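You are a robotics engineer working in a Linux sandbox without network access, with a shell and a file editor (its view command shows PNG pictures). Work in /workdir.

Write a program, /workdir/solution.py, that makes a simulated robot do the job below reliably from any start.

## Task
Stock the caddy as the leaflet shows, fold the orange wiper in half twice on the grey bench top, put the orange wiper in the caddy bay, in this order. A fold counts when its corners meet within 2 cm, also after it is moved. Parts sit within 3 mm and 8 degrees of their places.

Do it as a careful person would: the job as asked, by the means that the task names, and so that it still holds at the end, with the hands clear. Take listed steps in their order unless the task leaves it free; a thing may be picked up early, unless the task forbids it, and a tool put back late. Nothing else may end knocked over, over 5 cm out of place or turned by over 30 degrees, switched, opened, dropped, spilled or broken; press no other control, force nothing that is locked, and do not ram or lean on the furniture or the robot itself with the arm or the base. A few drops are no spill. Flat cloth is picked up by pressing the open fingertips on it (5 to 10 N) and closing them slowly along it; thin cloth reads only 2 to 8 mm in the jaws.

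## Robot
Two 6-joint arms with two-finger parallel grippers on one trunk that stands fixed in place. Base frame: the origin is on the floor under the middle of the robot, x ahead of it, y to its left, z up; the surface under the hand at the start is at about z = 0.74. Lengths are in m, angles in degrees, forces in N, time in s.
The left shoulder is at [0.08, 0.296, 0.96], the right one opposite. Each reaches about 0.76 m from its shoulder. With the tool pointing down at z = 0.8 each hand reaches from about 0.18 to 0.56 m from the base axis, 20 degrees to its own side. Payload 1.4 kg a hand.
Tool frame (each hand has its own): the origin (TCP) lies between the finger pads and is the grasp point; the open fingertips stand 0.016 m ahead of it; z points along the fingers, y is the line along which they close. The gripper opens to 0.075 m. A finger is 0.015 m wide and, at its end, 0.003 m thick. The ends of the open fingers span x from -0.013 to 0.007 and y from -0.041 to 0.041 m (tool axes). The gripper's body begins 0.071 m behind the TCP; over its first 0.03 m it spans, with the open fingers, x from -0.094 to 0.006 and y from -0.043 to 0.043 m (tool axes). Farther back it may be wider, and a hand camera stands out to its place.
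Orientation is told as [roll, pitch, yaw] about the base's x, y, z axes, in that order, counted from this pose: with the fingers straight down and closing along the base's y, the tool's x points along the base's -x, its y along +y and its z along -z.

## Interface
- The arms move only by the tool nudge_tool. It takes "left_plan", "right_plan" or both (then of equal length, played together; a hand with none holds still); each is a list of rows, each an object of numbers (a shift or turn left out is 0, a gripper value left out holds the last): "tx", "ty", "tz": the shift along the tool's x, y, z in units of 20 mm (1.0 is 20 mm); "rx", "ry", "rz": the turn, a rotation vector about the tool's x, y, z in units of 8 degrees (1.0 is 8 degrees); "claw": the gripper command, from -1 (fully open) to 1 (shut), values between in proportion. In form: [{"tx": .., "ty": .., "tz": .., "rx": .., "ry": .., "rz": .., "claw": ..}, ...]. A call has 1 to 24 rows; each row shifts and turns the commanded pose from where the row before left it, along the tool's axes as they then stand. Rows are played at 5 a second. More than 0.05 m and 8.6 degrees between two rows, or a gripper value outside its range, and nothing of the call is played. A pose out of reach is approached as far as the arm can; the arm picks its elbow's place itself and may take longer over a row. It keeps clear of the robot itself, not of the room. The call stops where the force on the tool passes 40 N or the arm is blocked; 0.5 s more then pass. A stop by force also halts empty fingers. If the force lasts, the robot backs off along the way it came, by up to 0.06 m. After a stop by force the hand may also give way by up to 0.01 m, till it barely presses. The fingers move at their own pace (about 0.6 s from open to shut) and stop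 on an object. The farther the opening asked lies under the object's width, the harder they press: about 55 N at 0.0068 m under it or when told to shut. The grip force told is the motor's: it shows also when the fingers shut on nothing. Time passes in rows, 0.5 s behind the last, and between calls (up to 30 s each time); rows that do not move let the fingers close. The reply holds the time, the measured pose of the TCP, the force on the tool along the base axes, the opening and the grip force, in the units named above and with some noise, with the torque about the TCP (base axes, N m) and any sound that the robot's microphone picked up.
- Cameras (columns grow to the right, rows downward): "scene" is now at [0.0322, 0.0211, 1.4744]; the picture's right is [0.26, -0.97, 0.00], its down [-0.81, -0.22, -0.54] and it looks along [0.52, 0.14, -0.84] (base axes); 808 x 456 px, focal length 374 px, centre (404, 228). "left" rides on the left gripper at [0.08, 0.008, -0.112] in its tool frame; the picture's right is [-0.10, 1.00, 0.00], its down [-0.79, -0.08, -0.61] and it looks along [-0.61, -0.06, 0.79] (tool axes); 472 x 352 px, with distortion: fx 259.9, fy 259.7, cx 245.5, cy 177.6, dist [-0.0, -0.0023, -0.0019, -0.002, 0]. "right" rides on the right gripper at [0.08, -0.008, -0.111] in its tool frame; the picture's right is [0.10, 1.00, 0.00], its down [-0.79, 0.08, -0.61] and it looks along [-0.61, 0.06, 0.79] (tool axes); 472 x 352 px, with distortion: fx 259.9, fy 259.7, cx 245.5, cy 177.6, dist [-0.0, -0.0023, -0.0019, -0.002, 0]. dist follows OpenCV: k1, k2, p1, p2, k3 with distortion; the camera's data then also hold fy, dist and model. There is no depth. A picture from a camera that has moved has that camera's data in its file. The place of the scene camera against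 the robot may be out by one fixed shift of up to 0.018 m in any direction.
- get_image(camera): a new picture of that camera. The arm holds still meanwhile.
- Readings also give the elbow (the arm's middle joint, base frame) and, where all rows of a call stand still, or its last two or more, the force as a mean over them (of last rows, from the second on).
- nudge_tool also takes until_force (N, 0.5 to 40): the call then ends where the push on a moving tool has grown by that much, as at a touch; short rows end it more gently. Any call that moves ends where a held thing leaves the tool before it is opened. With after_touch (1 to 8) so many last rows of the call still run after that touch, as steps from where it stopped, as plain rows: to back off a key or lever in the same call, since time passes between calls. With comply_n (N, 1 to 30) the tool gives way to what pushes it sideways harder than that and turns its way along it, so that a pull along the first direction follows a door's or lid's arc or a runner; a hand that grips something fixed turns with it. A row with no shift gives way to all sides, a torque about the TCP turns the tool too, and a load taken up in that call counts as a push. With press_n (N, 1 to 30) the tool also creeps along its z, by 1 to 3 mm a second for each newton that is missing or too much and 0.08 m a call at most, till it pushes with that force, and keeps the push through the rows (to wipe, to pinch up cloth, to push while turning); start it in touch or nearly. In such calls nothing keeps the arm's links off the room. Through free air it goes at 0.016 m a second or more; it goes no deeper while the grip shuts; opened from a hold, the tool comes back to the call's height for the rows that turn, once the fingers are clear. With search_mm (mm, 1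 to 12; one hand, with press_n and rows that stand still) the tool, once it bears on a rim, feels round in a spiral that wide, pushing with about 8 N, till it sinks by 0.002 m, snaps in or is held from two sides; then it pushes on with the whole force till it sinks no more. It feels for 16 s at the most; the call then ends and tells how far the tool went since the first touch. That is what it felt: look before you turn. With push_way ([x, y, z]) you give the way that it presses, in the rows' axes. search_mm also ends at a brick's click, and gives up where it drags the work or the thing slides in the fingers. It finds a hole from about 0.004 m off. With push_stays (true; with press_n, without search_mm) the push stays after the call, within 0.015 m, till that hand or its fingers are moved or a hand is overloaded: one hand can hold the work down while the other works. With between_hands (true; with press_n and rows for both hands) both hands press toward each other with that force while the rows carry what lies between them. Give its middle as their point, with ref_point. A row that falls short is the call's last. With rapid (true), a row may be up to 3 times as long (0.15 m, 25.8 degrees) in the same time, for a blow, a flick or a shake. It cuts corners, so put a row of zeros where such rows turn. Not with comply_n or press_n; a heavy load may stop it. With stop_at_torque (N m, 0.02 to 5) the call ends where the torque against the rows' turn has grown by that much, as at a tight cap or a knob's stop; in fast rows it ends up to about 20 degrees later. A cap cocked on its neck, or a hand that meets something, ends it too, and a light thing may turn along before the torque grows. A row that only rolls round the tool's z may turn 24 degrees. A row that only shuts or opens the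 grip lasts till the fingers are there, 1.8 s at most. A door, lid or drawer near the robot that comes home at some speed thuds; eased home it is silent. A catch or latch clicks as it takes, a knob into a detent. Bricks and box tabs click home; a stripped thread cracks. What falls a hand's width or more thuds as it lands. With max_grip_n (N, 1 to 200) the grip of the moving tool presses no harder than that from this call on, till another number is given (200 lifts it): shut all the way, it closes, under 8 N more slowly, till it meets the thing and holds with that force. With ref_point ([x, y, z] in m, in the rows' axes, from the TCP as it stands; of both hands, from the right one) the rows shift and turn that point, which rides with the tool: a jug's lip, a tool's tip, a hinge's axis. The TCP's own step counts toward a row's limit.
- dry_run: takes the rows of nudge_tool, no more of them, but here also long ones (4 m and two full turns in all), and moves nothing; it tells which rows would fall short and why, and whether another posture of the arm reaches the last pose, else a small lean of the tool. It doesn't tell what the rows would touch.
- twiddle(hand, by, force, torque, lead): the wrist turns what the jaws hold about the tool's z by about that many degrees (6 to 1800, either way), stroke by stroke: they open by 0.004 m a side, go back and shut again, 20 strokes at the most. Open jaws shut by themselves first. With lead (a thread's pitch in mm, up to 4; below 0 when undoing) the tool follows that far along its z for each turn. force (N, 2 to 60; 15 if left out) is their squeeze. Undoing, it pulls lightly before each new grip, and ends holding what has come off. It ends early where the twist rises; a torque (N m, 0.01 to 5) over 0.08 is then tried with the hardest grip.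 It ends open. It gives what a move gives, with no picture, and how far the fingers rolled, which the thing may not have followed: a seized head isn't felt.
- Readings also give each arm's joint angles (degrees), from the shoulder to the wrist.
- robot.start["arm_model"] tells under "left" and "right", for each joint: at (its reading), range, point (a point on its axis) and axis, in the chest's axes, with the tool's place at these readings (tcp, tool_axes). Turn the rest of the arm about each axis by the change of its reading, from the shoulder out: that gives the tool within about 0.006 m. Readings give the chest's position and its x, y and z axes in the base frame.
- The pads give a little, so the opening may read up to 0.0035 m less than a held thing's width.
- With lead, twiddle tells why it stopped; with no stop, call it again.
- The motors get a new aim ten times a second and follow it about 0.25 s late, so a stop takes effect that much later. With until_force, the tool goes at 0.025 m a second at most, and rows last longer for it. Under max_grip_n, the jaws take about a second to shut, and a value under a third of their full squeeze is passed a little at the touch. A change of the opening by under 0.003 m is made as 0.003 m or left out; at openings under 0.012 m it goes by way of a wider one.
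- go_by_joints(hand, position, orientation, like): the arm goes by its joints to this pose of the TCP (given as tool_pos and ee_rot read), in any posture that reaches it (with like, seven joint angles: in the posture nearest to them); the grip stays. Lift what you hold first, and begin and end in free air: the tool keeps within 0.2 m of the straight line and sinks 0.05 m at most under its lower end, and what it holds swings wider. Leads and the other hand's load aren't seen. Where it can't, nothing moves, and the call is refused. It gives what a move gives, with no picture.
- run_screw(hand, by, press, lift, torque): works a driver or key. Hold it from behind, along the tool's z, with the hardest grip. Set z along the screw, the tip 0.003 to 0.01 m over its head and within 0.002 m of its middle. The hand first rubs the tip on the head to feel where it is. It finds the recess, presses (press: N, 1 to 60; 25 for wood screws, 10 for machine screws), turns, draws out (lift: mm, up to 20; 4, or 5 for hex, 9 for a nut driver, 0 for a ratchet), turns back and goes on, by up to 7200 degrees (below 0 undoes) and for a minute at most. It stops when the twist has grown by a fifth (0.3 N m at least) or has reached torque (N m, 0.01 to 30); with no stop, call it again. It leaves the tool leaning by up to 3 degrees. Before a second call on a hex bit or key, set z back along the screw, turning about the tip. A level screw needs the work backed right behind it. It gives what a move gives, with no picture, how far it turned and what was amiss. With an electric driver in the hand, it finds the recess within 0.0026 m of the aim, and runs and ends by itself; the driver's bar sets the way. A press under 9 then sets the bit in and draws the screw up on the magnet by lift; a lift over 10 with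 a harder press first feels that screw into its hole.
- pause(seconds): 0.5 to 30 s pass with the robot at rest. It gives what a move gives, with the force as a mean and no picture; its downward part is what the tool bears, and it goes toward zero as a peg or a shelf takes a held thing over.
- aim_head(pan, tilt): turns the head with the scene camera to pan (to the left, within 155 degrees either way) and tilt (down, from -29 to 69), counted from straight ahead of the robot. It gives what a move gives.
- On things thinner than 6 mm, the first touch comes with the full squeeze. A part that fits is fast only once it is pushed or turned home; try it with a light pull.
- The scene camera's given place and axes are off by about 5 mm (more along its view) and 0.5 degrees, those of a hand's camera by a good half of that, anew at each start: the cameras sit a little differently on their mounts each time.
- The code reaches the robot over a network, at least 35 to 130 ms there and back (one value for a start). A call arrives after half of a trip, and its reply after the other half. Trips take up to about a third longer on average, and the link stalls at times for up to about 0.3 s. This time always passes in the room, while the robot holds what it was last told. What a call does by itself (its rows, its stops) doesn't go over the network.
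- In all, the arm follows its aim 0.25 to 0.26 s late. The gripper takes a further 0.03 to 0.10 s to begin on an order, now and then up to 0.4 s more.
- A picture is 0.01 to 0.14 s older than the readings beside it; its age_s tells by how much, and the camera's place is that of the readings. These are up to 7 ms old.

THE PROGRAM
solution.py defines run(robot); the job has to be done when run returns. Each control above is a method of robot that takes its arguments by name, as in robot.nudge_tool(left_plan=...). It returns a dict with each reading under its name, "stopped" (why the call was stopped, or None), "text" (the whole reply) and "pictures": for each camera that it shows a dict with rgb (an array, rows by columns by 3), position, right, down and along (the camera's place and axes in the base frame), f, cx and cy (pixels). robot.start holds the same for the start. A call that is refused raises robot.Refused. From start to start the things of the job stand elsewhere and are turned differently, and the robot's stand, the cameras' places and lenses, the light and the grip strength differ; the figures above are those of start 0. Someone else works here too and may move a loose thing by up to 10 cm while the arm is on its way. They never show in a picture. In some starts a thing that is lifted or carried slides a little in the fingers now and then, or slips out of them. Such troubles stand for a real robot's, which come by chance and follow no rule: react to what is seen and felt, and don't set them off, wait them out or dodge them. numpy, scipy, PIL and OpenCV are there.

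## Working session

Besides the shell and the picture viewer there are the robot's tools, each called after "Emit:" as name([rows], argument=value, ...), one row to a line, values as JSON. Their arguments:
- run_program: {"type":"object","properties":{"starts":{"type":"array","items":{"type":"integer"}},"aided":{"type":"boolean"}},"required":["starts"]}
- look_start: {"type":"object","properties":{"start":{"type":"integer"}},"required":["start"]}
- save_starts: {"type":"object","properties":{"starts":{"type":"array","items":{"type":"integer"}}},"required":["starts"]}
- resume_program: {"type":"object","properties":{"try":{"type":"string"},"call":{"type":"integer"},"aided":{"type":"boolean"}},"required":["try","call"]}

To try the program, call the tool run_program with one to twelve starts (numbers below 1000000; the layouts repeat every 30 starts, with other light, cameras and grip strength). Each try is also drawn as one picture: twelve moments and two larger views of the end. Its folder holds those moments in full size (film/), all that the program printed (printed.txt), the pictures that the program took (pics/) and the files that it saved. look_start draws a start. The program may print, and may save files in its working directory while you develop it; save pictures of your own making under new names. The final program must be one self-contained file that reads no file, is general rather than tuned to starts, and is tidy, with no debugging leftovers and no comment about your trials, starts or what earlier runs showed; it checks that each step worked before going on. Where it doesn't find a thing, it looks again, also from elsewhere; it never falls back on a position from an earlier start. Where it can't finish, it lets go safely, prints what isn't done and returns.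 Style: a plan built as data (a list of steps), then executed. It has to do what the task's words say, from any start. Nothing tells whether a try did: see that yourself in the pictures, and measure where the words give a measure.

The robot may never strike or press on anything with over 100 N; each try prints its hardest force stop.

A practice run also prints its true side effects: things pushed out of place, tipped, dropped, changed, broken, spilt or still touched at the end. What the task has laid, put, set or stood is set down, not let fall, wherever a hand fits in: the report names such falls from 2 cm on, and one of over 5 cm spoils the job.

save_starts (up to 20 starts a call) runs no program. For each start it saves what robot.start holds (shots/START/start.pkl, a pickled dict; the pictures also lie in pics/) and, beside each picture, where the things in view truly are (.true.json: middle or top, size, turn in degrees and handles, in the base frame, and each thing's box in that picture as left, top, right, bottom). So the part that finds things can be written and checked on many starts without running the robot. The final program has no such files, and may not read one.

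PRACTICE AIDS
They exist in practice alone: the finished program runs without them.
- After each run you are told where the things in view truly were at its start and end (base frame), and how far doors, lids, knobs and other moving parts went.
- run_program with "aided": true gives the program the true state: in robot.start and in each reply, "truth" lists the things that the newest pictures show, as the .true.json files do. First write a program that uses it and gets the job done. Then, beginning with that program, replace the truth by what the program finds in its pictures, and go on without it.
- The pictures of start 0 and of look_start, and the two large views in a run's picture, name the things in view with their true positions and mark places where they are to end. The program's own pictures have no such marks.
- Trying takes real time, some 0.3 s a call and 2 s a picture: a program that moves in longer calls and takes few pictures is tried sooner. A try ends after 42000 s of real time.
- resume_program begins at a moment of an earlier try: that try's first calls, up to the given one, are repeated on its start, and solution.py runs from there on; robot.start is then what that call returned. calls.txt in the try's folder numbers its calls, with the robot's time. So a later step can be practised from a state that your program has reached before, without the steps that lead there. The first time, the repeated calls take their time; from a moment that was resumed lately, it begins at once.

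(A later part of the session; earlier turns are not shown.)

```bash
cd /workdir/dev; cat src/30_deck.py; cat rooms.py mock.py; ls; ls ../runs | head -30
```

```text
# ---------------------------------------------------------------- finding the caddy

BENCH_CHART = Chart((0.10, -0.62), (0.90, 0.62), 0.002)


def bench_colour(view):
    """The colour of the bare bench, which takes up most of the middle of the work area."""
    pixels = view.project(Chart((0.35, -0.35), (0.65, 0.35), 0.01).points(BENCH_Z))
    colours = view.sample(pixels)[view.inside(pixels)]
    tints = tint(colours)
    plain = np.linalg.norm(tints - np.median(tints, 0), axis=1) < 0.08
    return np.median(colours[plain], 0)


def blueness(view):
    tints = tint(view.rgb) - tint(bench_colour(view))
    return tints @ np.float32([-0.8, 0.2, 0.6])


def caddy_outline(caddy, eye):
    """Points along the caddy's outline as seen from the eye, and outward directions."""
    points, outward = [], []
    for axis in (0, 1):
        for sign in (-1, 1):
            local = np.zeros((30, 3))
            local[:, axis] = sign * CADDY_HALF[axis]
            local[:, 1 - axis] = np.linspace(-0.9, 0.9, 30) * CADDY_HALF[1 - axis]
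            side, normal = carry(caddy, local), sign * caddy[:3, axis]
            side[:, 2] = np.where((eye - side) @ normal > 0, BENCH_Z, DECK_Z)
            points.append(side)
            outward.append(np.tile(normal, (30, 1)))
    return np.concatenate(points), np.concatenate(outward)


def outline_marks(view, caddy, blue, reach):
    """Where the caddy's outline is seen: points in its frame, their pixels and normals."""
    points, outward = caddy_outline(caddy, view.eye)
    pixels, normals = image_normals(view, points, np.cross(UP, outward))
    normals *= np.sign(((view.project(points + 1e-3 * outward) - pixels) * normals).sum(1, keepdims=True))
    steps = np.arange(-reach, reach + 0.1, 0.5)
    inner, outer = (view.sample(pixels[:, None] + (steps + aside)[:, None] * normals[:, None], blue)
                    for aside in (-0.75, 0.75))
    offsets, strength, found = peaks(inner - outer, steps)
    found &= strength > 0.04
    return carry(np.linalg.inv(caddy), points[found]), (pixels + offsets[:, None] * normals)[found], normals[found]


def find_caddy(view):
    """The caddy's pose from a scene picture, or None."""
    blue = blueness(view)
    pixels = view.project(BENCH_CHART.points(BAY_Z))
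    mask = (view.sample(pixels, blurred(blue, 1.0)) > 0.2) & view.inside(pixels)
    bay = largest_patch(ndimage.binary_opening(mask, np.ones((15, 15))))
    if bay.sum() * BENCH_CHART.cell**2 < 0.025:
        return None
    middle, _, heading = cv2.minAreaRect(BENCH_CHART.place(np.argwhere(bay)).astype(np.float32))
    heading = (heading + 45) % 90 - 45
    guess = np.r_[middle - BAY_MIDDLE[0] * level(heading)[:2], heading]
    for reach in (8, 5, 3, 2):
        points, seen, normals = outline_marks(view, caddy_pose(*guess), blue, reach)
        if len(points) < 50:
            return None
        guess = least_squares(lambda v: ((view.project(carry(caddy_pose(*v), points)) - seen) * normals).sum(1),
                              guess, loss="cauchy", f_scale=reach / 4, x_scale=[0.01, 0.01, 1]).x
    return caddy_pose(*guess)


def ring_samples(count):
    """Points round the deck's coloured rings in the caddy's frame, outward directions, hues."""
    rings = [kind for kind in KINDS if kind.paint not in ("white", "black")]
    around = level(np.arange(count) * 360 / count)
    points = np.concatenate([kind.socket + kind.ring * around for kind in rings])
    return points, np.tile(around, (len(rings), 1)), np.repeat([PAINTS[kind.paint] for kind in rings], count, 0)


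def search_deck(view, camera, reach):
    """A rough pose of the camera in the caddy's frame, from a guess that may be far off."""
    points, _, colours = ring_samples(16)
    tints = tint(blurred(view.rgb, 1.0))
    ridges = blurred(tints, 1.0) - blurred(tints, 4.0)
    border = 4 * reach
    maps = {colour: np.pad(np.clip(ridges @ unit(tint(colour)).astype(np.float32), -0.03, 0.08), border)
            for colour in set(map(tuple, colours))}
    sight = carry(np.linalg.inv(camera), points.mean(0))
    best = (-np.inf, camera, None)
    for turn in np.radians(np.arange(-9, 10, 3)):
        for nearer in (-0.04, 0.0, 0.04):
            trial = camera @ small_motion(np.r_[sight * nearer, unit(sight) * turn])
            pixels = np.round(view.project(points, trial)).astype(int)
            votes = np.zeros((2 * reach + 1,) * 2, np.float32)
            for colour, (u, v) in zip(colours, np.maximum(pixels + border - reach, 0)):
                window = maps[tuple(colour)][v:v + 2 * reach + 1, u:u + 2 * reach + 1]
                if window.shape == votes.shape:
                    votes += window
            if votes.max() > best[0]:
                v, u = np.unravel_index(votes.argmax(), votes.shape)
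                best = (votes.max(), trial, pixels + [u - reach, v - reach])
    _, camera, pixels = best
    fit = least_squares(lambda six: np.r_[(view.project(points, camera @ small_motion(six)) - pixels).ravel(),
                                          six[:3] / 0.002], np.zeros(6))
    return camera @ small_motion(fit.x)


def ring_marks(view, camera, points, outward, colours, reach):
    """The middle of each ring's coloured line, looked for across where it is expected."""
    pixels, normals = image_normals(view, points, np.cross(UP, outward), camera)
    half_width = np.abs(((view.project(points + 0.0014 * outward, camera) - pixels) * normals).sum(1))
    steps = np.arange(-reach, reach + 0.1, 0.5)
    hues = unit(colours - colours.mean(1, keepdims=True))

    def strength(aside):
        places = pixels[:, None] + (steps + aside[:, None])[..., None] * normals[:, None]
        return (view.sample(places) * hues[:, None]).sum(-1)

    line = sum(strength(k * half_width / 2) for k in (-1, 0, 1)) / 3
    flanks = strength(-half_width - 1.8), strength(half_width + 1.8)
    offsets, height, found = peaks(line - sum(flanks) / 2, steps)
    nearest = np.abs(steps - offsets[:, None]).argmin(1)
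    uneven = np.abs(flanks[0] - flanks[1])[np.arange(len(nearest)), nearest]
    found &= (height > 5) & (uneven < 0.9 * height) & view.inside(pixels, 6)
    return pixels + offsets[:, None] * normals, normals, found


@dataclass
class Sighting:
    """A camera's pose in the caddy's frame, and the covariance of its six errors."""

    view: View
    camera: np.ndarray
    spread: np.ndarray
    marks: int

    @property
    def caddy(self):
        return self.view.pose @ np.linalg.inv(self.camera)


def sight_deck(view, caddy, search=0, hidden=None):
    """Fit the deck's rings to a hand camera's picture; None if too little of them is seen."""
    camera = between(caddy, view.pose)
    if search:
        camera = search_deck(view, camera, search)
    points, outward, colours = ring_samples(32)
    if hidden is not None:
        free = ~hidden(view.project(points, camera))
        points, outward, colours = points[free], outward[free], colours[free]
    trust = np.repeat([1 / 0.05, 1 / 0.2], 3)
    six = np.zeros(6)
    for reach in (5, 4, 3, 2, 1.5):
        if len(points) < 30:
            return None
        seen, normals, found = ring_marks(view, camera @ small_motion(six), points, outward, colours, reach)

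        def misses(trial):
            pixels = view.project(points[found], camera @ small_motion(trial))
            return np.r_[((pixels - seen[found]) * normals[found]).sum(1), trial * trust]

        fit = least_squares(misses, six, loss="cauchy", f_scale=reach / 4)
        six = fit.x
    marks = int((np.abs(fit.fun[:-6]) < 0.7).sum())
    if marks < 30:
        return None
    return Sighting(view, camera @ small_motion(six), np.linalg.inv(fit.jac.T @ fit.jac), marks)


# ---------------------------------------------------------------- calibration

FINGERTIPS = np.array([[0.005, -0.0385, 0.015], [0.005, 0.0385, 0.015]])


def seen_fingertips(views):
    """Pixels of the open fingertips: they stay dark while all else changes between pictures."""
    view = views[0]
    grey = np.sort([each.rgb.mean(-1) for each in views], 0)[-2]
    tips = []
    for guess in view.project(carry(view.read, FINGERTIPS), view.given):
        corner = np.round(guess).astype(int) - (22, 25)
        window = cv2.resize(grey[corner[1]:corner[1] + 55, corner[0]:corner[0] + 45], None, fx=4, fy=4)
        dark, bright = np.percentile(window, [3, 50])
        rows, columns = np.nonzero(largest_patch(window < dark + 0.45 * (bright - dark)))
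        end = rows < rows.min() + 10
        tip = corner + (np.array([columns[end].mean(), rows.min()]) + 0.5) / 4 - 0.5
        tips.append(tip if np.linalg.norm(tip - guess) < 20 else guess)
    return np.array(tips)


def fit_arms(rig, sightings, caddy):
    """Fit both arms' errors and the caddy's pose to sightings of the deck; returns that pose."""
    usual = np.r_[np.zeros(9), np.radians([0, -0.9, 0]), np.zeros(6)]
    spread = np.r_[0.3, 0.5, 0.5, 3, 2, 3, [0.02] * 3, np.radians([0.2, 0.4, 0.01]), [0.003] * 3, np.radians([0.25] * 3)]
    wobble = np.diag(np.repeat([0.0005, np.radians(0.08)], 3) ** 2)
    weights = {hand: [np.linalg.inv(np.linalg.cholesky(each.spread + wobble)) for each in group]
               for hand, group in sightings.items()}
    tips = {hand: seen_fingertips([each.view for each in group]) for hand, group in sightings.items()}
    dbg_save('tips', tips=tips)  #dbg

    def unpack(values):
        errors = dict(zip(sightings, usual + values[3:].reshape(-1, len(usual)) * spread))
        return caddy @ caddy_pose(*(values[:3] * [0.012, 0.012, 0.5])), errors

    def misses(values):
        place, errors = unpack(values)
        terms = [values]
        for hand, group in sightings.items():
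            of_arm, mount = errors[hand][:12], small_motion(errors[hand][12:])
            for each, weight in zip(group, weights[hand]):
                camera = reading_error(hand, each.view.read, of_arm, each.view.slack) @ each.view.given @ mount
                terms.append(weight @ six_of(between(place @ each.camera, camera)))
            view = group[0].view
            pixels = view.project(carry(view.read, FINGERTIPS), view.given @ mount)
            terms.append((pixels - tips[hand]).ravel() / 0.8)
            # The readings are nearly true for an upright hand straight ahead of its shoulder.
            ahead = tool_pose(arm_root(hand) + [0.3, 0, -0.08], 0, 0)
            terms.append(((reading_error(hand, ahead, of_arm) @ ahead - ahead)[:3, 3] - [-0.002, 0, 0.001]) / 0.002)
        return np.concatenate(terms)

    fit = least_squares(misses, np.zeros(3 + len(usual) * len(sightings)), max_nfev=8)
    fit = least_squares(misses, fit.x, loss="soft_l1", f_scale=2.0, max_nfev=6)
    place, errors = unpack(fit.x)
    dbg('cal', round(np.sqrt(np.mean(fit.fun**2)), 2), place[:2, 3], round(heading_of(place[:3, 0]), 2), {h: np.round(np.r_[e[:6], e[6:9] * 1e3, np.degrees(e[9:11]), e[12:15] * 1e3, np.degrees(e[15:])], 1).tolist() for h, e in errors.items()})  #dbg
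    for hand, values in errors.items():
        rig.arms[hand].errors, rig.arms[hand].camera_error = values[:12], small_motion(values[12:])
    return place


def fit_scene_camera(view, caddy, seen_caddy):
    """The correction that makes the scene camera see the caddy where the hands found it."""
    points, seen, normals = outline_marks(view, seen_caddy, blueness(view), 2)
    points = carry(caddy, points)
    spread = np.repeat([0.009, np.radians(0.3)], 3)

    def misses(values):
        pixels = view.project(points, view.given @ small_motion(values * spread))
        return np.r_[((pixels - seen) * normals).sum(1) / 1.5, values]

    return small_motion(least_squares(misses, np.zeros(6), loss="soft_l1").x * spread)


def park_pose(hand):
    return tool_pose([0.28, 0.29 * SIDE[hand], 1.14], 0, 55)


def deck_viewpoints(room, hand, count=11):
    """Tool poses as unlike as can be, clear of everything, from which the hand's camera sees the deck."""
    deck = carry(room.caddy, [0.096, 0.0, DECK_Z])
    twist, lean, roll, distance, aside = np.array(list(product(
        range(-100, 101, 20), range(-15, 76, 15), (-40, -20, 0, 20, 40), np.arange(0.18, 0.4, 0.05), (-0.25, 0, 0.25)))).T
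    axes = tool_axes(heading_of(deck - arm_root(hand)) + twist, lean, roll)
    sights = unit(np.einsum("nij,jn->ni", axes, [0 * aside - 0.36, aside, 0 * aside + 0.93]))
    points = deck - distance[:, None] * sights - axes @ CAMERA_PLACE
    fits = in_reach(hand, points, axes, spare=0.025, room=12) & (sights[:, 2] < -0.55)
    points, axes, distance = points[fits], axes[fits], distance[fits]
    middles, radii = balls = arm_balls(hand, points, axes, FULL_OPENING)
    free = ((room.clearance(balls) > 0.05) & ((middles[..., 2] - radii).min(1) > BENCH_Z + 0.125)
            & (balls_apart(balls, balls_at(other(hand), park_pose(other(hand)))) > 0.07))
    free &= distance <= max(0.29, *np.sort(distance[free])[:45])
    points, axes = points[free], axes[free]
    angles = solve_arm(hand, points, axes)[0] * [2, 1.5, 1, 1.3, 1.3, 0.7]
    apart = cdist(angles, angles)
    chosen = [apart.sum(1).argmin()]
    while len(chosen) < count:
        chosen.append(apart[chosen].min(0).argmax())
    return [pose_of(points[k], axes[k]) for k in sorted(chosen, key=lambda k: angles[k, 5])]


def calibrate(rig, room):
    """Show the deck to both hands' cameras and fit the arms; returns the caddy's pose."""
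    sightings = {}
    for hand in SIDE:
        sightings[hand] = []
        for pose in deck_viewpoints(room, hand):
            travel(rig, room, {hand: pose}, height=BENCH_Z + 0.2, rest=1)
            sighting = sight_deck(rig.look(hand), room.caddy, search=50)
            if sighting and sighting.marks > 100:
                sightings[hand].append(sighting)
        travel(rig, room, {hand: park_pose(hand)}, height=BENCH_Z + 0.2)
        if len(sightings[hand]) < 6:
            raise Trouble(f"the {hand} hand's camera does not find the caddy's deck")
    return fit_arms(rig, sightings, room.caddy)


from lib import *
import lib,json,glob
def truth(n):
    t={}
    for f in glob.glob(f'../shots/{n}/pics/000_*.true.json'): t.update({x['name']:x for x in json.load(open(f))['things']})
    return t
CX={25:(.348,.055),22:(.398,.055),**dict.fromkeys((1,19,26),(.398,.105)),**dict.fromkeys((2,9,14,15,16,28),(.448,.055)),**dict.fromkeys((4,11,12,13,21),(.448,.105)),0:(.448,.155),20:(.448,.155),5:(.448,.205),7:(.448,.205),**dict.fromkeys((10,17,23,24,27),(.498,.055)),**dict.fromkeys((3,8,18),(.498,.105)),6:(.498,.155),29:(.498,.155)}
def room_of(n,stocked=True):
    t=truth(n); lib._D.truth={k:v for k,v in t.items() if k=='leaflet' or not stocked}
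    if 'leaflet' not in t: lib._D.truth['leaflet']=dict(centre=[CX[n][0]+0.295,CX[n][1]-0.1],yaw=-90)
    return dev_room(pose_of([*CX[n],0]))
from lib import *
import lib
class MockRig(Rig):
    def __init__(s):
        s.arms={h:Arm(h) for h in SIDE}; s.log=[]
        for h,a in s.arms.items(): a.force=np.zeros(3); a.opening=0.003; s.put(h,park_pose(h))
    def put(s,h,g): a=s.arms[h]; a.angles=a.aim=joints_at(h,g); a.read=pose_at(h,a.aim)
    def play(s,ways,*a,**k):
        for goals in zip(*ways.values()):
            for h,g in zip(ways,goals): s.put(h,g)
            s.log.append({h:a.read for h,a in s.arms.items()})
    def look(s,c): pass
def desc(p):
    z=p[:3,2]; return f"tip{np.round(tip_of(p),2)} hd{heading_of(-p[:3,0]):.0f} tilt{np.degrees(np.arccos(-z[2])):.0f}>{heading_of(z):.0f}"
def report(rig,room,every=3):
    worst=[9,9,9]
    for i,l in enumerate(rig.log):
        b={h:balls_at(h,p,0.01) for h,p in l.items()}; sp=[solve_arm(h,p[:3,3],p[:3,:3])[1] for h,p in l.items()]; cl=[room.clearance(b[h]) for h in l]; g=balls_apart(*b.values()); worst=np.minimum(worst,[min(sp),min(cl),g])
        if (every and (i%every==0 or i==len(rig.log)-1)) or (i%2==0 and (min(sp)<0.005 or min(cl)<0.004 or g<0.014)): print(i,'|'.join(desc(p)+f" sp{s:.3f} cl{c:.3f}" for p,s,c in zip(l.values(),sp,cl)),f"gap{g:.3f}")
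    print('rows',len(rig.log),'worst spare,clear,gap',worst); rig.log=[]
lib.W=lambda *a:None
class FakeOutline:
    def __init__(s,x0,x1,y0,y1):
        P=np.array([[x0,y0,WIPER_Z],[x1,y0,WIPER_Z],[x1,y1,WIPER_Z],[x0,y1,WIPER_Z]]); s.points=P; s.middle=P.mean(0)
        s.corners=[Corner(P[i],unit(np.array([P[(i+1)%4]-P[i],P[i-1]-P[i]])),np.array([.3,.3]),0) for i in range(4)]
    farthest=Outline.farthest
class Echo:
    def __init__(s,v): pass
    def corner_near(s,p): return Corner(p,None,None,0)
def quiet(keep=('chosen',)):
    lib.dbg=lambda *a:print(*a) if a[0] in keep or (a[0]=='track' and a[-1]>100) else None
B.sh
FF.sh
L.sh
RR.sh
S.sh
SS.sh
V.sh
an1.py
an2.py
build.py
c1.py
c10.py
c11.py
c12.py
c12lib.py
c13.py
c14.py
c14lib.py
c15.py
c16.py
c17.py
c18.py
c19.py
c2.py
c20.py
c21.py
c22.py
c23.py
c24.py
c25.py
c26.py
c27.py
c28.py
c29.py
c3.py
c30.py
c31.py
c32.py
c33.py
c34.py
c35.py
c36.py
c37.py
c38.py
c39.py
c4.py
c40.py
c41.py
c42.py
c43.py
c43lib.py
c44.py
c45t.py
c46t.py
c47t.py
c48t.py
c49.py
c5.py
c50t.py
c51t.py
c52.py
c53.py
c54.py
c6.py
c7.py
c8.py
c8lib.py
c9.py
cal.pkl
calcache.pkl
chk.py
crop.py
cu.py
cur.py
cyc.py
dbg.py
e.py
e1.py
e2.py
e3.py
e4.py
e5.py
e6.py
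empty.py
explore.py
f1.py
f2.py
f3.py
f4.py
f5.py
fit1.py
fit2.py
fit3.py
fit4.py
fit5.py
full.py
g1.py
g2.py
geo0.py
hand0.py
heaps.py
k1.py
k2.py
k3.py
k4.py
k5.py
keepD.pkl
kin.py
lib.py
loop.py
mm.py
mock.py
mont.py
mv.py
old_62.py
old_62b.py
old_62e.py
old_64e.py
old_64f.py
old_64g.py
old_66.py
old_66_folding.py
old_66b.py
old_66c.py
old_66d.py
old_66e.py
old_66f.py
old_66g.py
old_66h.py
old_66i.py
old_66j.py
old_66k.py
old_66l.py
old_66m.py
old_arm.py
old_fold1.py
old_fold2.py
old_handling.py
old_wiper.py
old_wiper2.py
old_wiper3.py
p1.py
p1fit.py
parts0.py
parts1.py
rooms.py
sc.py
src
sv.py
t1.py
t2.py
t_f.py
t_far.py
t_h.py
t_l.py
t_r.py
t_s.py
t_u.py
t_vp.py
tips0.py
trk.py
tu.py
zz.py
002_start1
004_start0
005_start0
006_start0
006_start22
006_start30
007_start25
007_start26
007_start3
007_start5
007_start6
007_start9
008_start0
008_start3
009_start0
009_start3
010_start0
010_start10
010_start25
011_start0
011_start10
011_start25
011_start3
012_start0
012_start10
012_start25
012_start3
013_start0
013_start10
013_start25
```

```bash
cd /workdir/dev; python3 - <<'E'
import cv2,numpy as np
ims=[cv2.imread(f'../shots/{n}/pics/000_scene.png') for n in (6,9,24,25)]
cv2.imwrite('../view/v.png',np.vstack([np.hstack(ims[:2]),np.hstack(ims[2:])]))
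E
python3 - <<'E'
import sys; sys.path.insert(0,'/workdir/dev')
import os; os.chdir('/workdir/dev')
from rooms import *
for n in range(30):
    t=truth(n); print(n,CX[n],' '.join(f"{k.name[:5]}({t[k.name]['centre'][0]:.2f},{t[k.name]['centre'][1]:.2f})" if k.name in t else f"{k.name[:5]}?" for k in KINDS))
print(truth(6)['oil bottle']); print([k for k in truth(25)]); print(truth(25)['leaflet'])
E
ls ../runs/007_start6 ../runs/007_start9 | head -80
```

```text
0 (0.448, 0.155) oil b? spiri(0.30,0.44) greas(0.71,0.35) polis(0.30,0.34) swab (0.41,0.43) brass(0.59,0.29) go ga(0.47,0.40) loupe(0.54,0.34) no-go(0.39,0.34) brist(0.35,0.33)
1 (0.398, 0.105) oil b(0.48,0.33) spiri? greas(0.51,0.27) polis(0.62,0.20) swab (0.29,0.37) brass(0.42,0.30) go ga(0.28,0.30) loupe(0.56,0.34) no-go(0.32,0.33) brist(0.37,0.28)
2 (0.448, 0.055) oil b(0.67,0.10) spiri(0.43,0.40) greas(0.65,0.21) polis(0.50,0.35) swab (0.57,0.35) brass(0.49,0.30) go ga(0.36,0.25) loupe(0.50,0.24) no-go(0.28,0.22) brist(0.44,0.25)
3 (0.498, 0.105) oil b(0.39,0.40) spiri(0.70,0.39) greas(0.32,0.30) polis(0.56,0.32) swab (0.47,0.31) brass(0.62,0.35) go ga(0.36,0.28) loupe(0.68,0.33) no-go(0.41,0.29) brist(0.57,0.24)
4 (0.448, 0.105) oil b(0.64,0.33) spiri(0.38,0.39) greas(0.55,0.26) polis(0.31,0.41) swab (0.60,0.23) brass(0.48,0.30) go ga(0.41,0.32) loupe(0.29,0.25) no-go(0.30,0.35) brist(0.46,0.24)
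5 (0.448, 0.205) oil b(0.48,0.36) spiri(0.52,0.53) greas(0.56,0.40) polis(0.39,0.49) swab (0.73,0.41) brass(0.51,0.45) go ga(0.41,0.44) loupe(0.61,0.39) no-go(0.30,0.45) brist(0.37,0.34)
6 (0.498, 0.155) oil b(0.56,0.31) spiri(0.80,0.43) greas(0.40,0.46) polis(0.33,0.32) swab (0.44,0.38) brass(0.50,0.38) go ga(0.49,0.33) loupe(0.65,0.42) no-go(0.35,0.36) brist(0.41,0.32)
7 (0.448, 0.205) oil b(0.53,0.41) spiri(0.33,0.47) greas(0.61,0.47) polis(0.49,0.35) swab (0.67,0.35) brass(0.42,0.41) go ga(0.35,0.35) loupe(0.53,0.51) no-go(0.38,0.45) brist(0.40,0.36)
8 (0.498, 0.105) oil b(0.67,0.28) spiri(0.49,0.37) greas(0.39,0.43) polis(0.69,0.18) swab (0.69,0.40) brass(0.41,0.28) go ga(0.50,0.26) loupe(0.56,0.25) no-go(0.47,0.31) brist(0.45,0.26)
9 (0.448, 0.055) oil b(0.51,0.22) spiri(0.38,0.40) greas(0.64,0.08) polis(0.56,0.31) swab (0.64,0.39) brass(0.56,0.26) go ga(0.30,0.23) loupe(0.34,0.29) no-go(0.38,0.26) brist(0.42,0.20)
10 (0.498, 0.055) oil b(0.66,0.22) spiri(0.43,0.38) greas(0.62,0.28) polis(0.46,0.27) swab ? brass(0.52,0.29) go ga(0.35,0.19) loupe(0.54,0.20) no-go(0.45,0.31) brist(0.45,0.19)
11 (0.448, 0.105) oil b(0.58,0.25) spiri(0.66,0.33) greas(0.51,0.28) polis(0.42,0.35) swab (0.64,0.17) brass(0.48,0.35) go ga(0.34,0.26) loupe(0.64,0.28) no-go(0.29,0.24) brist(0.40,0.26)
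12 (0.448, 0.105) oil b(0.59,0.34) spiri(0.68,0.20) greas(0.28,0.24) polis(0.35,0.44) swab (0.59,0.26) brass(0.38,0.32) go ga(0.35,0.25) loupe(0.47,0.30) no-go(0.33,0.33) brist(0.52,0.30)
13 (0.448, 0.105) oil b(0.60,0.26) spiri(0.64,0.36) greas(0.41,0.31) polis(0.55,0.25) swab (0.34,0.32) brass(0.49,0.30) go ga(0.33,0.28) loupe(0.51,0.38) no-go(0.39,0.38) brist(0.38,0.23)
14 (0.448, 0.055) oil b(0.60,0.35) spiri(0.56,0.23) greas(0.63,0.23) polis(0.73,0.29) swab (0.34,0.29) brass(0.51,0.20) go ga(0.41,0.29) loupe(0.69,0.17) no-go(0.30,0.25) brist(0.46,0.23)
15 (0.448, 0.055) oil b(0.52,0.22) spiri(0.59,0.31) greas(0.62,0.21) polis(0.40,0.28) swab (0.46,0.30) brass(0.52,0.28) go ga(0.34,0.22) loupe(0.34,0.32) no-go(0.34,0.27) brist(0.42,0.23)
16 (0.448, 0.055) oil b(0.54,0.39) spiri(0.67,0.19) greas(0.38,0.31) polis(0.51,0.20) swab (0.65,0.24) brass(0.50,0.27) go ga(0.35,0.26) loupe(0.29,0.21) no-go(0.44,0.21) brist(0.36,0.19)
17 (0.498, 0.055) oil b(0.44,0.26) spiri(0.70,0.16) greas? polis(0.67,0.21) swab (0.37,0.34) brass(0.57,0.24) go ga(0.36,0.20) loupe(0.52,0.27) no-go(0.40,0.26) brist(0.52,0.21)
18 (0.498, 0.105) oil b(0.61,0.33) spiri(0.67,0.31) greas(0.46,0.39) polis(0.52,0.23) swab (0.60,0.42) brass(0.59,0.28) go ga(0.41,0.25) loupe(0.55,0.40) no-go(0.38,0.33) brist(0.54,0.32)
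19 (0.398, 0.105) oil b(0.52,0.34) spiri(0.60,0.20) greas(0.51,0.44) polis(0.64,0.29) swab (0.39,0.41) brass(0.43,0.34) go ga(0.39,0.27) loupe(0.30,0.34) no-go(0.23,0.25) brist(0.43,0.29)
20 (0.448, 0.155) oil b(0.65,0.23) spiri(0.44,0.48) greas(0.52,0.35) polis(0.53,0.29) swab (0.45,0.41) brass(0.60,0.36) go ga(0.40,0.39) loupe(0.38,0.44) no-go(0.38,0.35) brist(0.41,0.30)
21 (0.448, 0.105) oil b(0.65,0.31) spiri(0.46,0.26) greas(0.28,0.28) polis? swab (0.58,0.24) brass(0.41,0.35) go ga(0.34,0.27) loupe(0.65,0.26) no-go(0.35,0.32) brist(0.39,0.29)
22 (0.398, 0.055) oil b(0.51,0.24) spiri(0.48,0.38) greas(0.60,0.14) polis(0.62,0.25) swab (0.28,0.37) brass(0.44,0.23) go ga(0.32,0.19) loupe(0.30,0.23) no-go(0.31,0.27) brist(0.44,0.19)
23 (0.498, 0.055) oil b(0.34,0.20) spiri(0.63,0.24) greas(0.46,0.30) polis(0.46,0.36) swab (0.52,0.22) brass(0.62,0.32) go ga(0.39,0.23) loupe(0.53,0.36) no-go(0.41,0.32) brist(0.54,0.27)
24 (0.498, 0.055) oil b(0.73,0.23) spiri(0.62,0.36) greas(0.75,0.30) polis(0.55,0.35) swab (0.34,0.27) brass(0.41,0.19) go ga(0.46,0.26) loupe(0.60,0.25) no-go(0.41,0.25) brist(0.51,0.25)
25 (0.348, 0.055) oil b(0.51,0.27) spiri(0.41,0.23) greas(0.46,0.39) polis(0.58,0.25) swab (0.56,0.14) brass(0.45,0.22) go ga(0.30,0.25) loupe(0.20,0.29) no-go(0.25,0.33) brist(0.23,0.21)
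26 (0.398, 0.105) oil b(0.48,0.26) spiri(0.37,0.43) greas(0.61,0.39) polis(0.23,0.30) swab (0.42,0.32) brass(0.47,0.33) go ga(0.24,0.24) loupe(0.29,0.34) no-go(0.39,0.26) brist(0.33,0.29)
27 (0.498, 0.055) oil b(0.69,0.24) spiri(0.70,0.32) greas(0.58,0.34) polis(0.57,0.21) swab (0.51,0.22) brass(0.57,0.26) go ga(0.35,0.23) loupe(0.34,0.33) no-go(0.40,0.28) brist(0.40,0.22)
28 (0.448, 0.055) oil b? spiri(0.58,0.25) greas(0.43,0.34) polis(0.30,0.36) swab (0.43,0.20) brass(0.41,0.26) go ga(0.30,0.19) loupe(0.34,0.26) no-go(0.28,0.26) brist(0.48,0.22)
29 (0.498, 0.155) oil b(0.70,0.41) spiri(0.58,0.40) greas(0.33,0.28) polis(0.39,0.48) swab (0.51,0.41) brass(0.53,0.33) go ga(0.46,0.35) loupe(0.60,0.33) no-go(0.36,0.37) brist(0.40,0.30)
{'name': 'oil bottle', 'centre': [0.556, 0.306, 0.784], 'size': [0.03, 0.03, 0.088], 'yaw': 54.0, 'tilt': 0, 'foot_top_z': [0.74, 0.828], 'box': [258, 205, 277, 249]}
['oil bottle', 'spirit bottle', 'grease pot', 'polish bottle', 'swab tube', 'brass brush', 'go gauge', 'loupe', 'no-go gauge', 'bristle brush', 'orange wiper', 'grey bench top', 'caddy bay', 'care caddy', 'leaflet']
{'name': 'leaflet', 'centre': [0.707, -0.02, 0.873], 'size': [0.42, 0.193, 0.265], 'yaw': -88.0, 'tilt': 0, 'foot_top_z': [0.74, 1.005], 'box': [24, 210, 266, 359]}
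../runs/007_start6:
calls.txt
film.png
log.txt
moves.txt
printed.txt
s015_tips.pkl
s016_cal.pkl
solution.py
v000_scene.pkl
v001_left.pkl
v002_left.pkl
v003_left.pkl
v004_left.pkl
v005_left.pkl
v006_left.pkl
v007_left.pkl
v008_right.pkl
v009_right.pkl
v010_right.pkl
v011_right.pkl
v012_right.pkl
v013_right.pkl
v014_right.pkl
v015_scene.pkl
v016_left.pkl
v017_left.pkl
v018_left.pkl
v019_left.pkl
v020_left.pkl
v021_left.pkl
v022_left.pkl
v023_left.pkl
v024_left.pkl
v025_left.pkl

../runs/007_start9:
calls.txt
film.png
log.txt
moves.txt
printed.txt
s015_tips.pkl
s016_cal.pkl
solution.py
v000_scene.pkl
v001_left.pkl
v002_left.pkl
v003_left.pkl
v004_left.pkl
v005_left.pkl
v006_left.pkl
v007_left.pkl
v008_right.pkl
v009_right.pkl
v010_right.pkl
v011_right.pkl
v012_right.pkl
v013_right.pkl
v014_right.pkl
v015_scene.pkl
v016_left.pkl
v017_left.pkl
v018_left.pkl
v019_left.pkl
v020_left.pkl
v021_left.pkl
v022_left.pkl
v023_left.pkl
v024_left.pkl
v025_left.pkl
```

View /workdir/view/v.png

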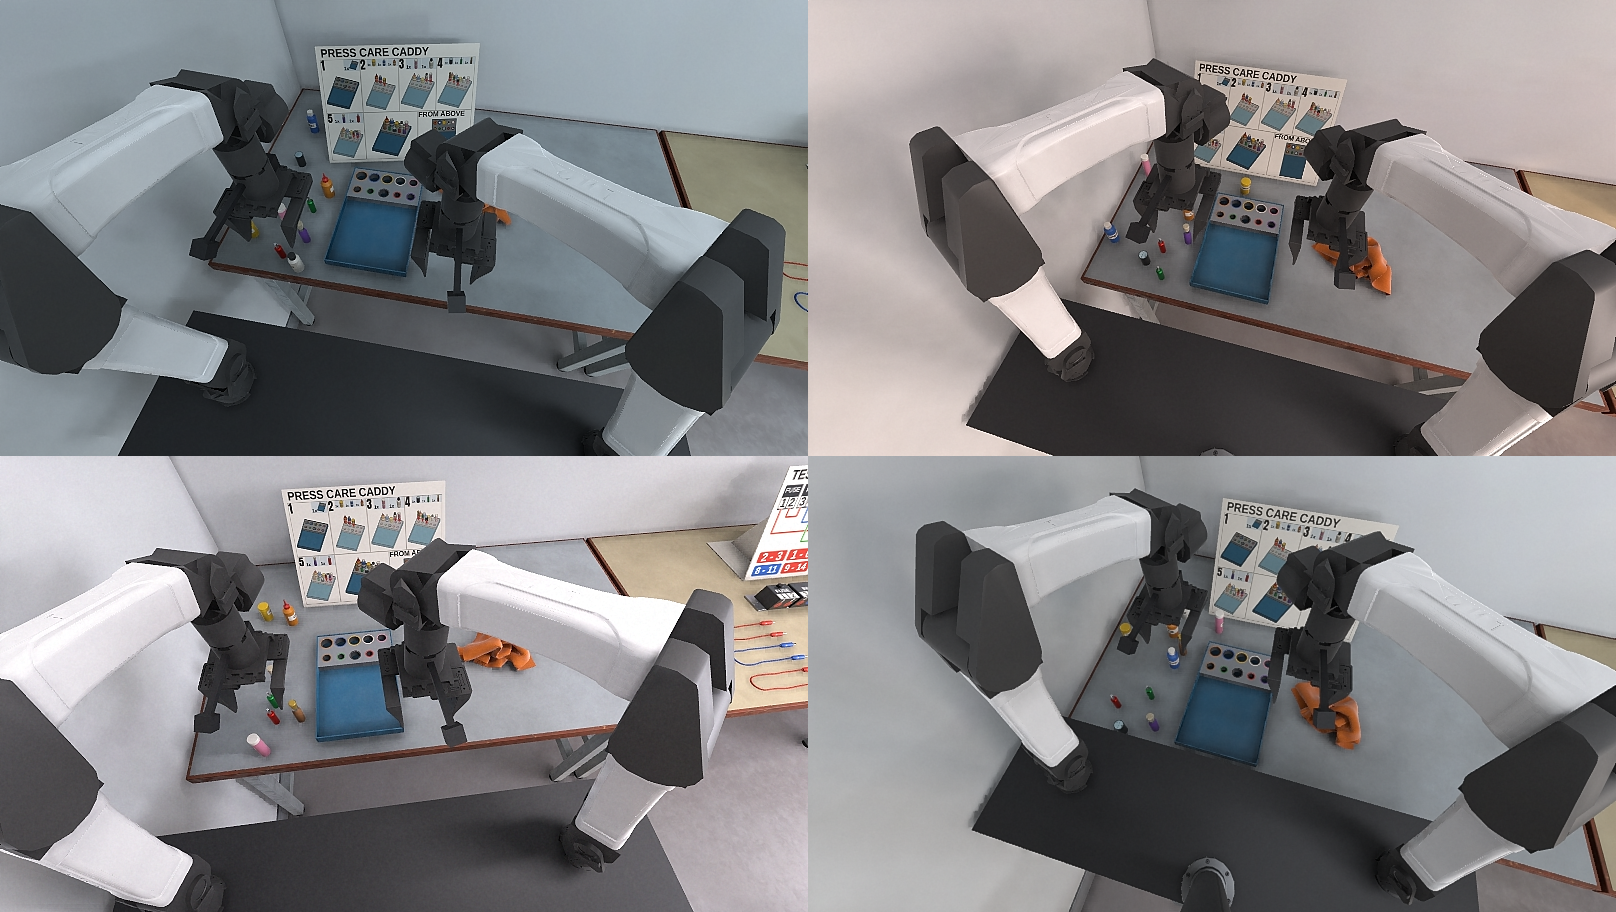

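```bash
cd /workdir/dev; ls ../runs | sed 's/.*_start//' | sort -n | uniq -c | tr '\n' ' '; python3 - <<'E'
from lib import *
ims=[load_view(f'../runs/007_start{n}/v000_scene.pkl').rgb for n in (6,9,26,25)]
cv2.imwrite('../view/v.png',np.vstack([np.hstack(ims[:2]),np.hstack(ims[2:])])[...,::-1])
E
cat build.py; cat parts1.py | head -60
```

```text
     14 0       4 1       3 2       9 3      18 4       9 5       8 6       3 7       1 9      31 10       7 15       9 22      97 25       1 26       1 30 #!/usr/bin/env python3
"""build.py [exp.py|dev|final] [start to use when resuming] : solution.py from src/ (+ dbg + experiment); also lib.py for offline use"""
import sys,glob,os,re,pickle
import numpy as np
os.chdir(os.path.dirname(os.path.abspath(__file__)))
src=''.join(open(f).read() for f in sorted(glob.glob('src/*.py')))
cal=pickle.load(open('calcache.pkl','rb')) if os.path.exists('calcache.pkl') else {}
L=lambda a:np.round(a,6).tolist()
for f in sorted(glob.glob('../runs/*/s*_cal.pkl')):
    c=pickle.load(open(f,'rb'))
    if c.get('sig') and len(c['arms']['left'][0])==12: cal[c['sig']]=dict(start=int(f.split('/')[2].split('start')[1]),caddy=L(c['caddy']),scene=L(c['scene']),arms={h:(L(a),L(b)) for h,(a,b) in c['arms'].items()})
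pickle.dump(cal,open('calcache.pkl','wb'))
use=[s for s,c in cal.items() if len(sys.argv)>2 and c['start']==int(sys.argv[2])]
d=open('dbg.py').read()+f'\n_CAL={cal!r}\n_USE={use[0] if use else None}\n'
open('lib.py','w').write(src+'\n'+d+'\n_D.on=False\n')
if len(sys.argv)>1:
    if sys.argv[1]=='final':
        out=''.join(l for l in src.splitlines(True) if not l.rstrip().endswith('#dbg')).rstrip()+'\n'
    else:
        out=src+'\n'+d+'\n'+(open(sys.argv[1]).read() if sys.argv[1]!='dev' else '')+'\n_run=run\ndef run(robot):\n    try: _run(Rec(robot))\n    except Exception:\n        import traceback; dbg(traceback.format_exc()[-900:])\n'
    compile(out,'solution.py','exec'); open('../solution.py','w').write(out)
from tu import *
rows=[];errs=[]
for run in ['007_start25','007_start26','007_start3','007_start5','007_start6','007_start9']:
    vs=[load_view(f) for f in sorted(glob.glob(f'../runs/{run}/v*_left.pkl'))[7:]]; ims=[]; M=to_mine(run,vs[0].truth)
    P=[true_part(k,vs[0].truth,M) for k in KINDS]
    for p in P:
        best=None
        for v in vs:
            hid=cover(v,v.pose,(v.tool,v.opening),[q for q in P if np.linalg.norm(q.foot-v.eye)<np.linalg.norm(p.foot-v.eye)])
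            pts,_=part_outline(p,v,v.pose); uv=v.project(carry(frame_about(p),pts)); fr=(v.inside(uv)&~hid(uv)).mean()
            s=np.linalg.norm(p.middle-v.eye)+(1-fr)*1.5
            if best is None or s<best[0]: best=(s,v,hid)
        _,v,hid=best
        q,sh=fit_part(p,[(v,v.pose,hid)],standing_on(BENCH_Z)); errs.append(np.r_[(q.foot-p.foot)*1e3,sh])
        ims.append(crop(v,q))
    rows.append(np.hstack(ims)); print(run,np.round(np.array(errs[-10:]).T,1))
cv2.imwrite('../view/v.png',np.vstack(rows[1:4]))[ WARN:0@0.438] global loadsave.cpp:1063 imwrite_ Unsupported depth image for selected encoder is fallbacked to CV_8U.
```

View /workdir/view/v.png

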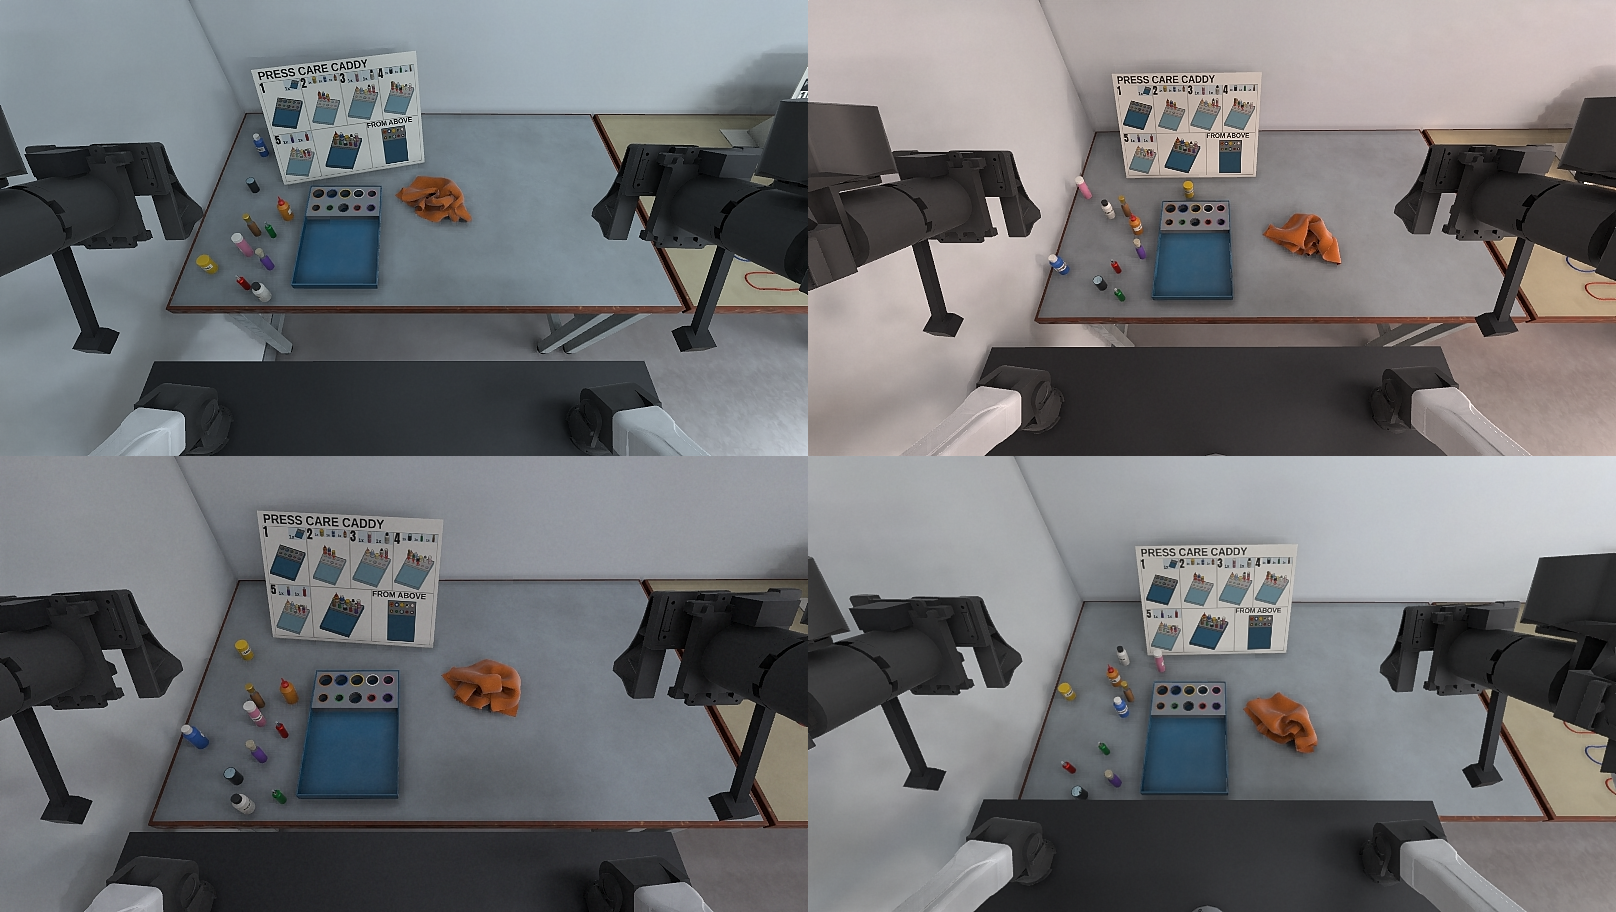

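```bash
cd /workdir/dev; cat tu.py; python3 - <<'E'
import glob,pickle,re
seen={}
for f in sorted(glob.glob('../runs/*/v000_scene.pkl')):
    n=int(f.split('start')[1].split('/')[0]); d=pickle.load(open(f,'rb'))
    if d['calls']<12 and 'care caddy' in d['truth']: seen.setdefault(n,[]).append(f.split('/')[2])
print({n:v[-1] for n,v in seen.items()})
E
du -sh ../runs; df -h /workdir | tail -1
```

```text
from lib import *
import glob,pickle,time
from mont import mont
def runcal(run):
    return pickle.load(open(sorted(glob.glob(f'../runs/{run}/s*_cal.pkl'))[0],'rb'))
def to_mine(run,truth,caddy=None):
    caddy=runcal(run)['caddy'] if caddy is None else caddy
    c=truth['care caddy']; return caddy@np.linalg.inv(caddy_pose(*c['centre'][:2],c['yaw']+90))
def true_part(k,truth,M): return Part(k,carry(M,at_height(truth[k.name]['centre'],truth[k.name]['foot_top_z'][0])))
def crop(v,part,marks=True,sc=4,pose=None):
    pose=v.pose if pose is None else pose
    pts,n=part_outline(part,v,pose); uv=v.project(carry(frame_about(part),pts),pose)
    c=uv.mean(0); z=min(6,400/(np.ptp(uv,axis=0).max()+14)); 
    up=unit(np.diff(v.project(part.foot+np.outer([0,.05],part.axis),pose),axis=0)[0]); A=np.array([[-up[1],up[0]],[-up[0],-up[1]]])*z
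    Mx=np.c_[A,np.array([85,210])-A@c]; im=cv2.warpAffine(v.rgb,Mx,(170,420),flags=cv2.INTER_CUBIC).clip(0,255).astype('uint8')[...,::-1].copy()
    if marks:
        for q in uv@A.T+Mx[:,2]: cv2.circle(im,(int(round(q[0])),int(round(q[1]))),1,(0,255,0),-1)
        toward,side,_=across_view(part.foot,part.axis,pose[:3,3],.03)
        for h,r in zip(part.kind.heights[2:],part.kind.radii[2:]):
            q=v.project(part.foot+h*part.axis+r*toward,pose)@A.T+Mx[:,2]; cv2.circle(im,(int(round(q[0])),int(round(q[1]))),1,(255,255,0),-1)
    return im
{25: '120_start25', 26: '007_start26', 3: '120_start3', 5: '120_start5', 6: '120_start6', 9: '007_start9', 0: '120_start0', 10: '120_start10', 22: '120_start22', 15: '120_start15', 1: '120_start1', 2: '120_start2', 4: '120_start4', 7: '120_start7'}
8.1G	../runs
/dev/vda        252G  9.7G   72G  12% /
```

```bash
cd /workdir/dev; cat > q1.py <<'E'
from tu import *
RUNS=['120_start%d'%n for n in (25,3,5,6,0,10,22,15,1,2,4,7)]+['007_start26','007_start9']
if __name__=='__main__':
  for run in RUNS:
    v=load_view(f'../runs/{run}/v000_scene.pkl'); v.pose=v.given; t0=time.time()
    caddy=find_caddy(v); M=to_mine(run,v.truth,caddy); maps=PaintMaps(v,bench_colour(v))
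    cx,cy=caddy[:2,3]; ch=Chart((cx-0.19,cy-0.3),(cx+0.42,cy+0.385),0.002); P=ch.points(BENCH_Z)
    room=dev_room(caddy); room.parts={}; lib_t=v.truth
    allowed=box_distance(carry(np.linalg.inv(caddy),P)[...,:2],-CADDY_HALF,CADDY_HALF)>0.006
    out=[]
    for k in KINDS:
        if k.name not in v.truth: out.append('?'); continue
        b=best_places(maps,k,ch,allowed); t=true_part(k,v.truth,M).foot
        d=[np.linalg.norm((p-t)[:2]) for s,p in b]
        good=[(s,e) for (s,p),e in zip(b,d) if e<0.012]; bad=[s for (s,p),e in zip(b,d) if e>=0.012]
        out.append(f"{good[0][0]:.2f}/{good[0][1]*1e3:.0f}" if good else '----/-'); out[-1]+=f"({bad[0]:.2f})" if bad else '(    )'
    print(run[4:].ljust(8),' '.join(out),round(time.time()-t0,1))
E
python3 q1.py
```

```text
start25  0.75/2(0.45) 0.70/3(0.28) 0.77/4(0.62) 0.64/5(0.57) 0.77/1(0.38) 0.76/2(0.49) 0.70/3(    ) 0.37/5(0.40) 0.83/3(0.42) 0.48/4(    ) 0.7
start3   0.78/6(0.41) ----/-(0.57) 0.76/5(0.63) 0.75/8(0.59) 0.80/3(    ) 0.63/10(0.47) 0.73/4(    ) 0.73/5(0.37) 0.84/4(0.45) 0.44/4(    ) 0.6
start5   0.86/1(0.45) ----/-(0.31) 0.86/2(0.61) 0.88/6(0.58) 0.72/4(0.16) 0.77/1(0.50) 0.74/2(    ) 0.82/4(0.42) 0.84/4(0.47) 0.42/5(    ) 0.7
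start6   0.85/4(0.49) 0.72/7(0.27) 0.87/4(0.64) 0.78/4(0.61) 0.82/4(    ) 0.71/8(0.48) 0.77/3(    ) 0.78/4(0.48) 0.87/4(0.49) 0.62/2(    ) 0.7
start0   0.82/6(0.48) 0.83/8(0.26) 0.83/7(0.59) 0.80/6(0.59) 0.83/5(    ) 0.76/3(0.46) 0.80/5(    ) 0.81/2(0.50) 0.86/3(0.47) 0.50/2(    ) 0.6
start10  0.72/4(0.49) 0.75/3(0.17) 0.80/5(0.43) 0.56/5(0.59) 0.74/6(0.23) 0.66/8(0.42) 0.66/3(    ) 0.71/2(0.38) 0.80/3(0.41) 0.41/3(    ) 0.6
start22  0.80/4(0.41) 0.80/7(0.22) 0.78/2(0.63) 0.81/7(0.54) 0.82/4(    ) 0.81/3(0.44) 0.74/5(    ) 0.52/2(0.36) 0.85/5(0.49) 0.47/4(    ) 0.6
start15  0.79/3(0.45) 0.49/2(0.24) 0.69/2(0.57) 0.68/5(0.58) 0.70/0(    ) 0.74/2(0.57) 0.65/3(    ) 0.78/5(0.39) 0.77/1(0.39) 0.60/1(    ) 0.5
start1   0.78/6(0.42) 0.75/10(0.30) 0.73/3(0.59) 0.83/7(0.59) 0.75/4(    ) 0.77/9(0.47) 0.75/5(    ) 0.76/4(0.38) 0.83/5(0.44) 0.49/2(    ) 0.6
start2   0.75/4(0.45) 0.86/1(0.29) 0.86/4(0.45) 0.69/2(0.60) 0.79/5(    ) 0.79/2(0.41) 0.72/0(    ) 0.79/3(0.45) 0.84/2(0.39) 0.47/3(    ) 0.6
start4   0.79/4(0.47) 0.72/5(0.28) 0.84/1(0.52) 0.64/3(0.57) 0.64/4(0.23) 0.68/3(0.48) 0.71/3(    ) 0.75/7(0.37) 0.81/4(0.38) 0.43/6(    ) 0.6
start7   0.82/3(0.50) 0.85/6(0.16) 0.87/1(0.61) 0.62/2(0.65) 0.69/1(0.24) 0.74/5(0.47) 0.80/6(    ) 0.44/5(0.40) 0.88/5(0.53) 0.59/3(    ) 0.6
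start26  0.85/3(0.48) 0.87/2(0.28) 0.85/1(0.61) 0.73/2(0.57) 0.77/1(    ) 0.78/2(0.46) 0.73/2(    ) 0.75/3(0.35) 0.89/2(0.51) 0.69/1(    ) 0.6
start9   0.76/1(0.49) 0.80/0(0.33) 0.74/3(0.61) 0.72/2(0.58) 0.74/1(0.27) 0.76/1(0.46) 0.70/3(    ) 0.74/3(0.41) 0.86/2(0.51) 0.40/2(    ) 0.6
```

```bash
cd /workdir/dev; cat > q2.py <<'E'
from q1 import *
ims=[]
for run in ['120_start3','120_start5','120_start25','120_start7','120_start15','120_start10']:
    v=load_view(f'../runs/{run}/v000_scene.pkl'); v.pose=v.given
    caddy=find_caddy(v); M=to_mine(run,v.truth,caddy)
    uv=v.project(np.array([true_part(k,v.truth,M).middle for k in KINDS if k.name in v.truth])); c=(uv.min(0)+uv.max(0))/2
    ims.append(cv2.resize(cv2.getRectSubPix(v.rgb,(170,180),tuple(map(float,c))),None,fx=3,fy=3,interpolation=cv2.INTER_CUBIC))
cv2.imwrite('../view/v.png',np.vstack([np.hstack(ims[:3]),np.hstack(ims[3:])]).clip(0,255).astype('uint8')[...,::-1])
E
python3 q2.py
```

```text
(no output)
```

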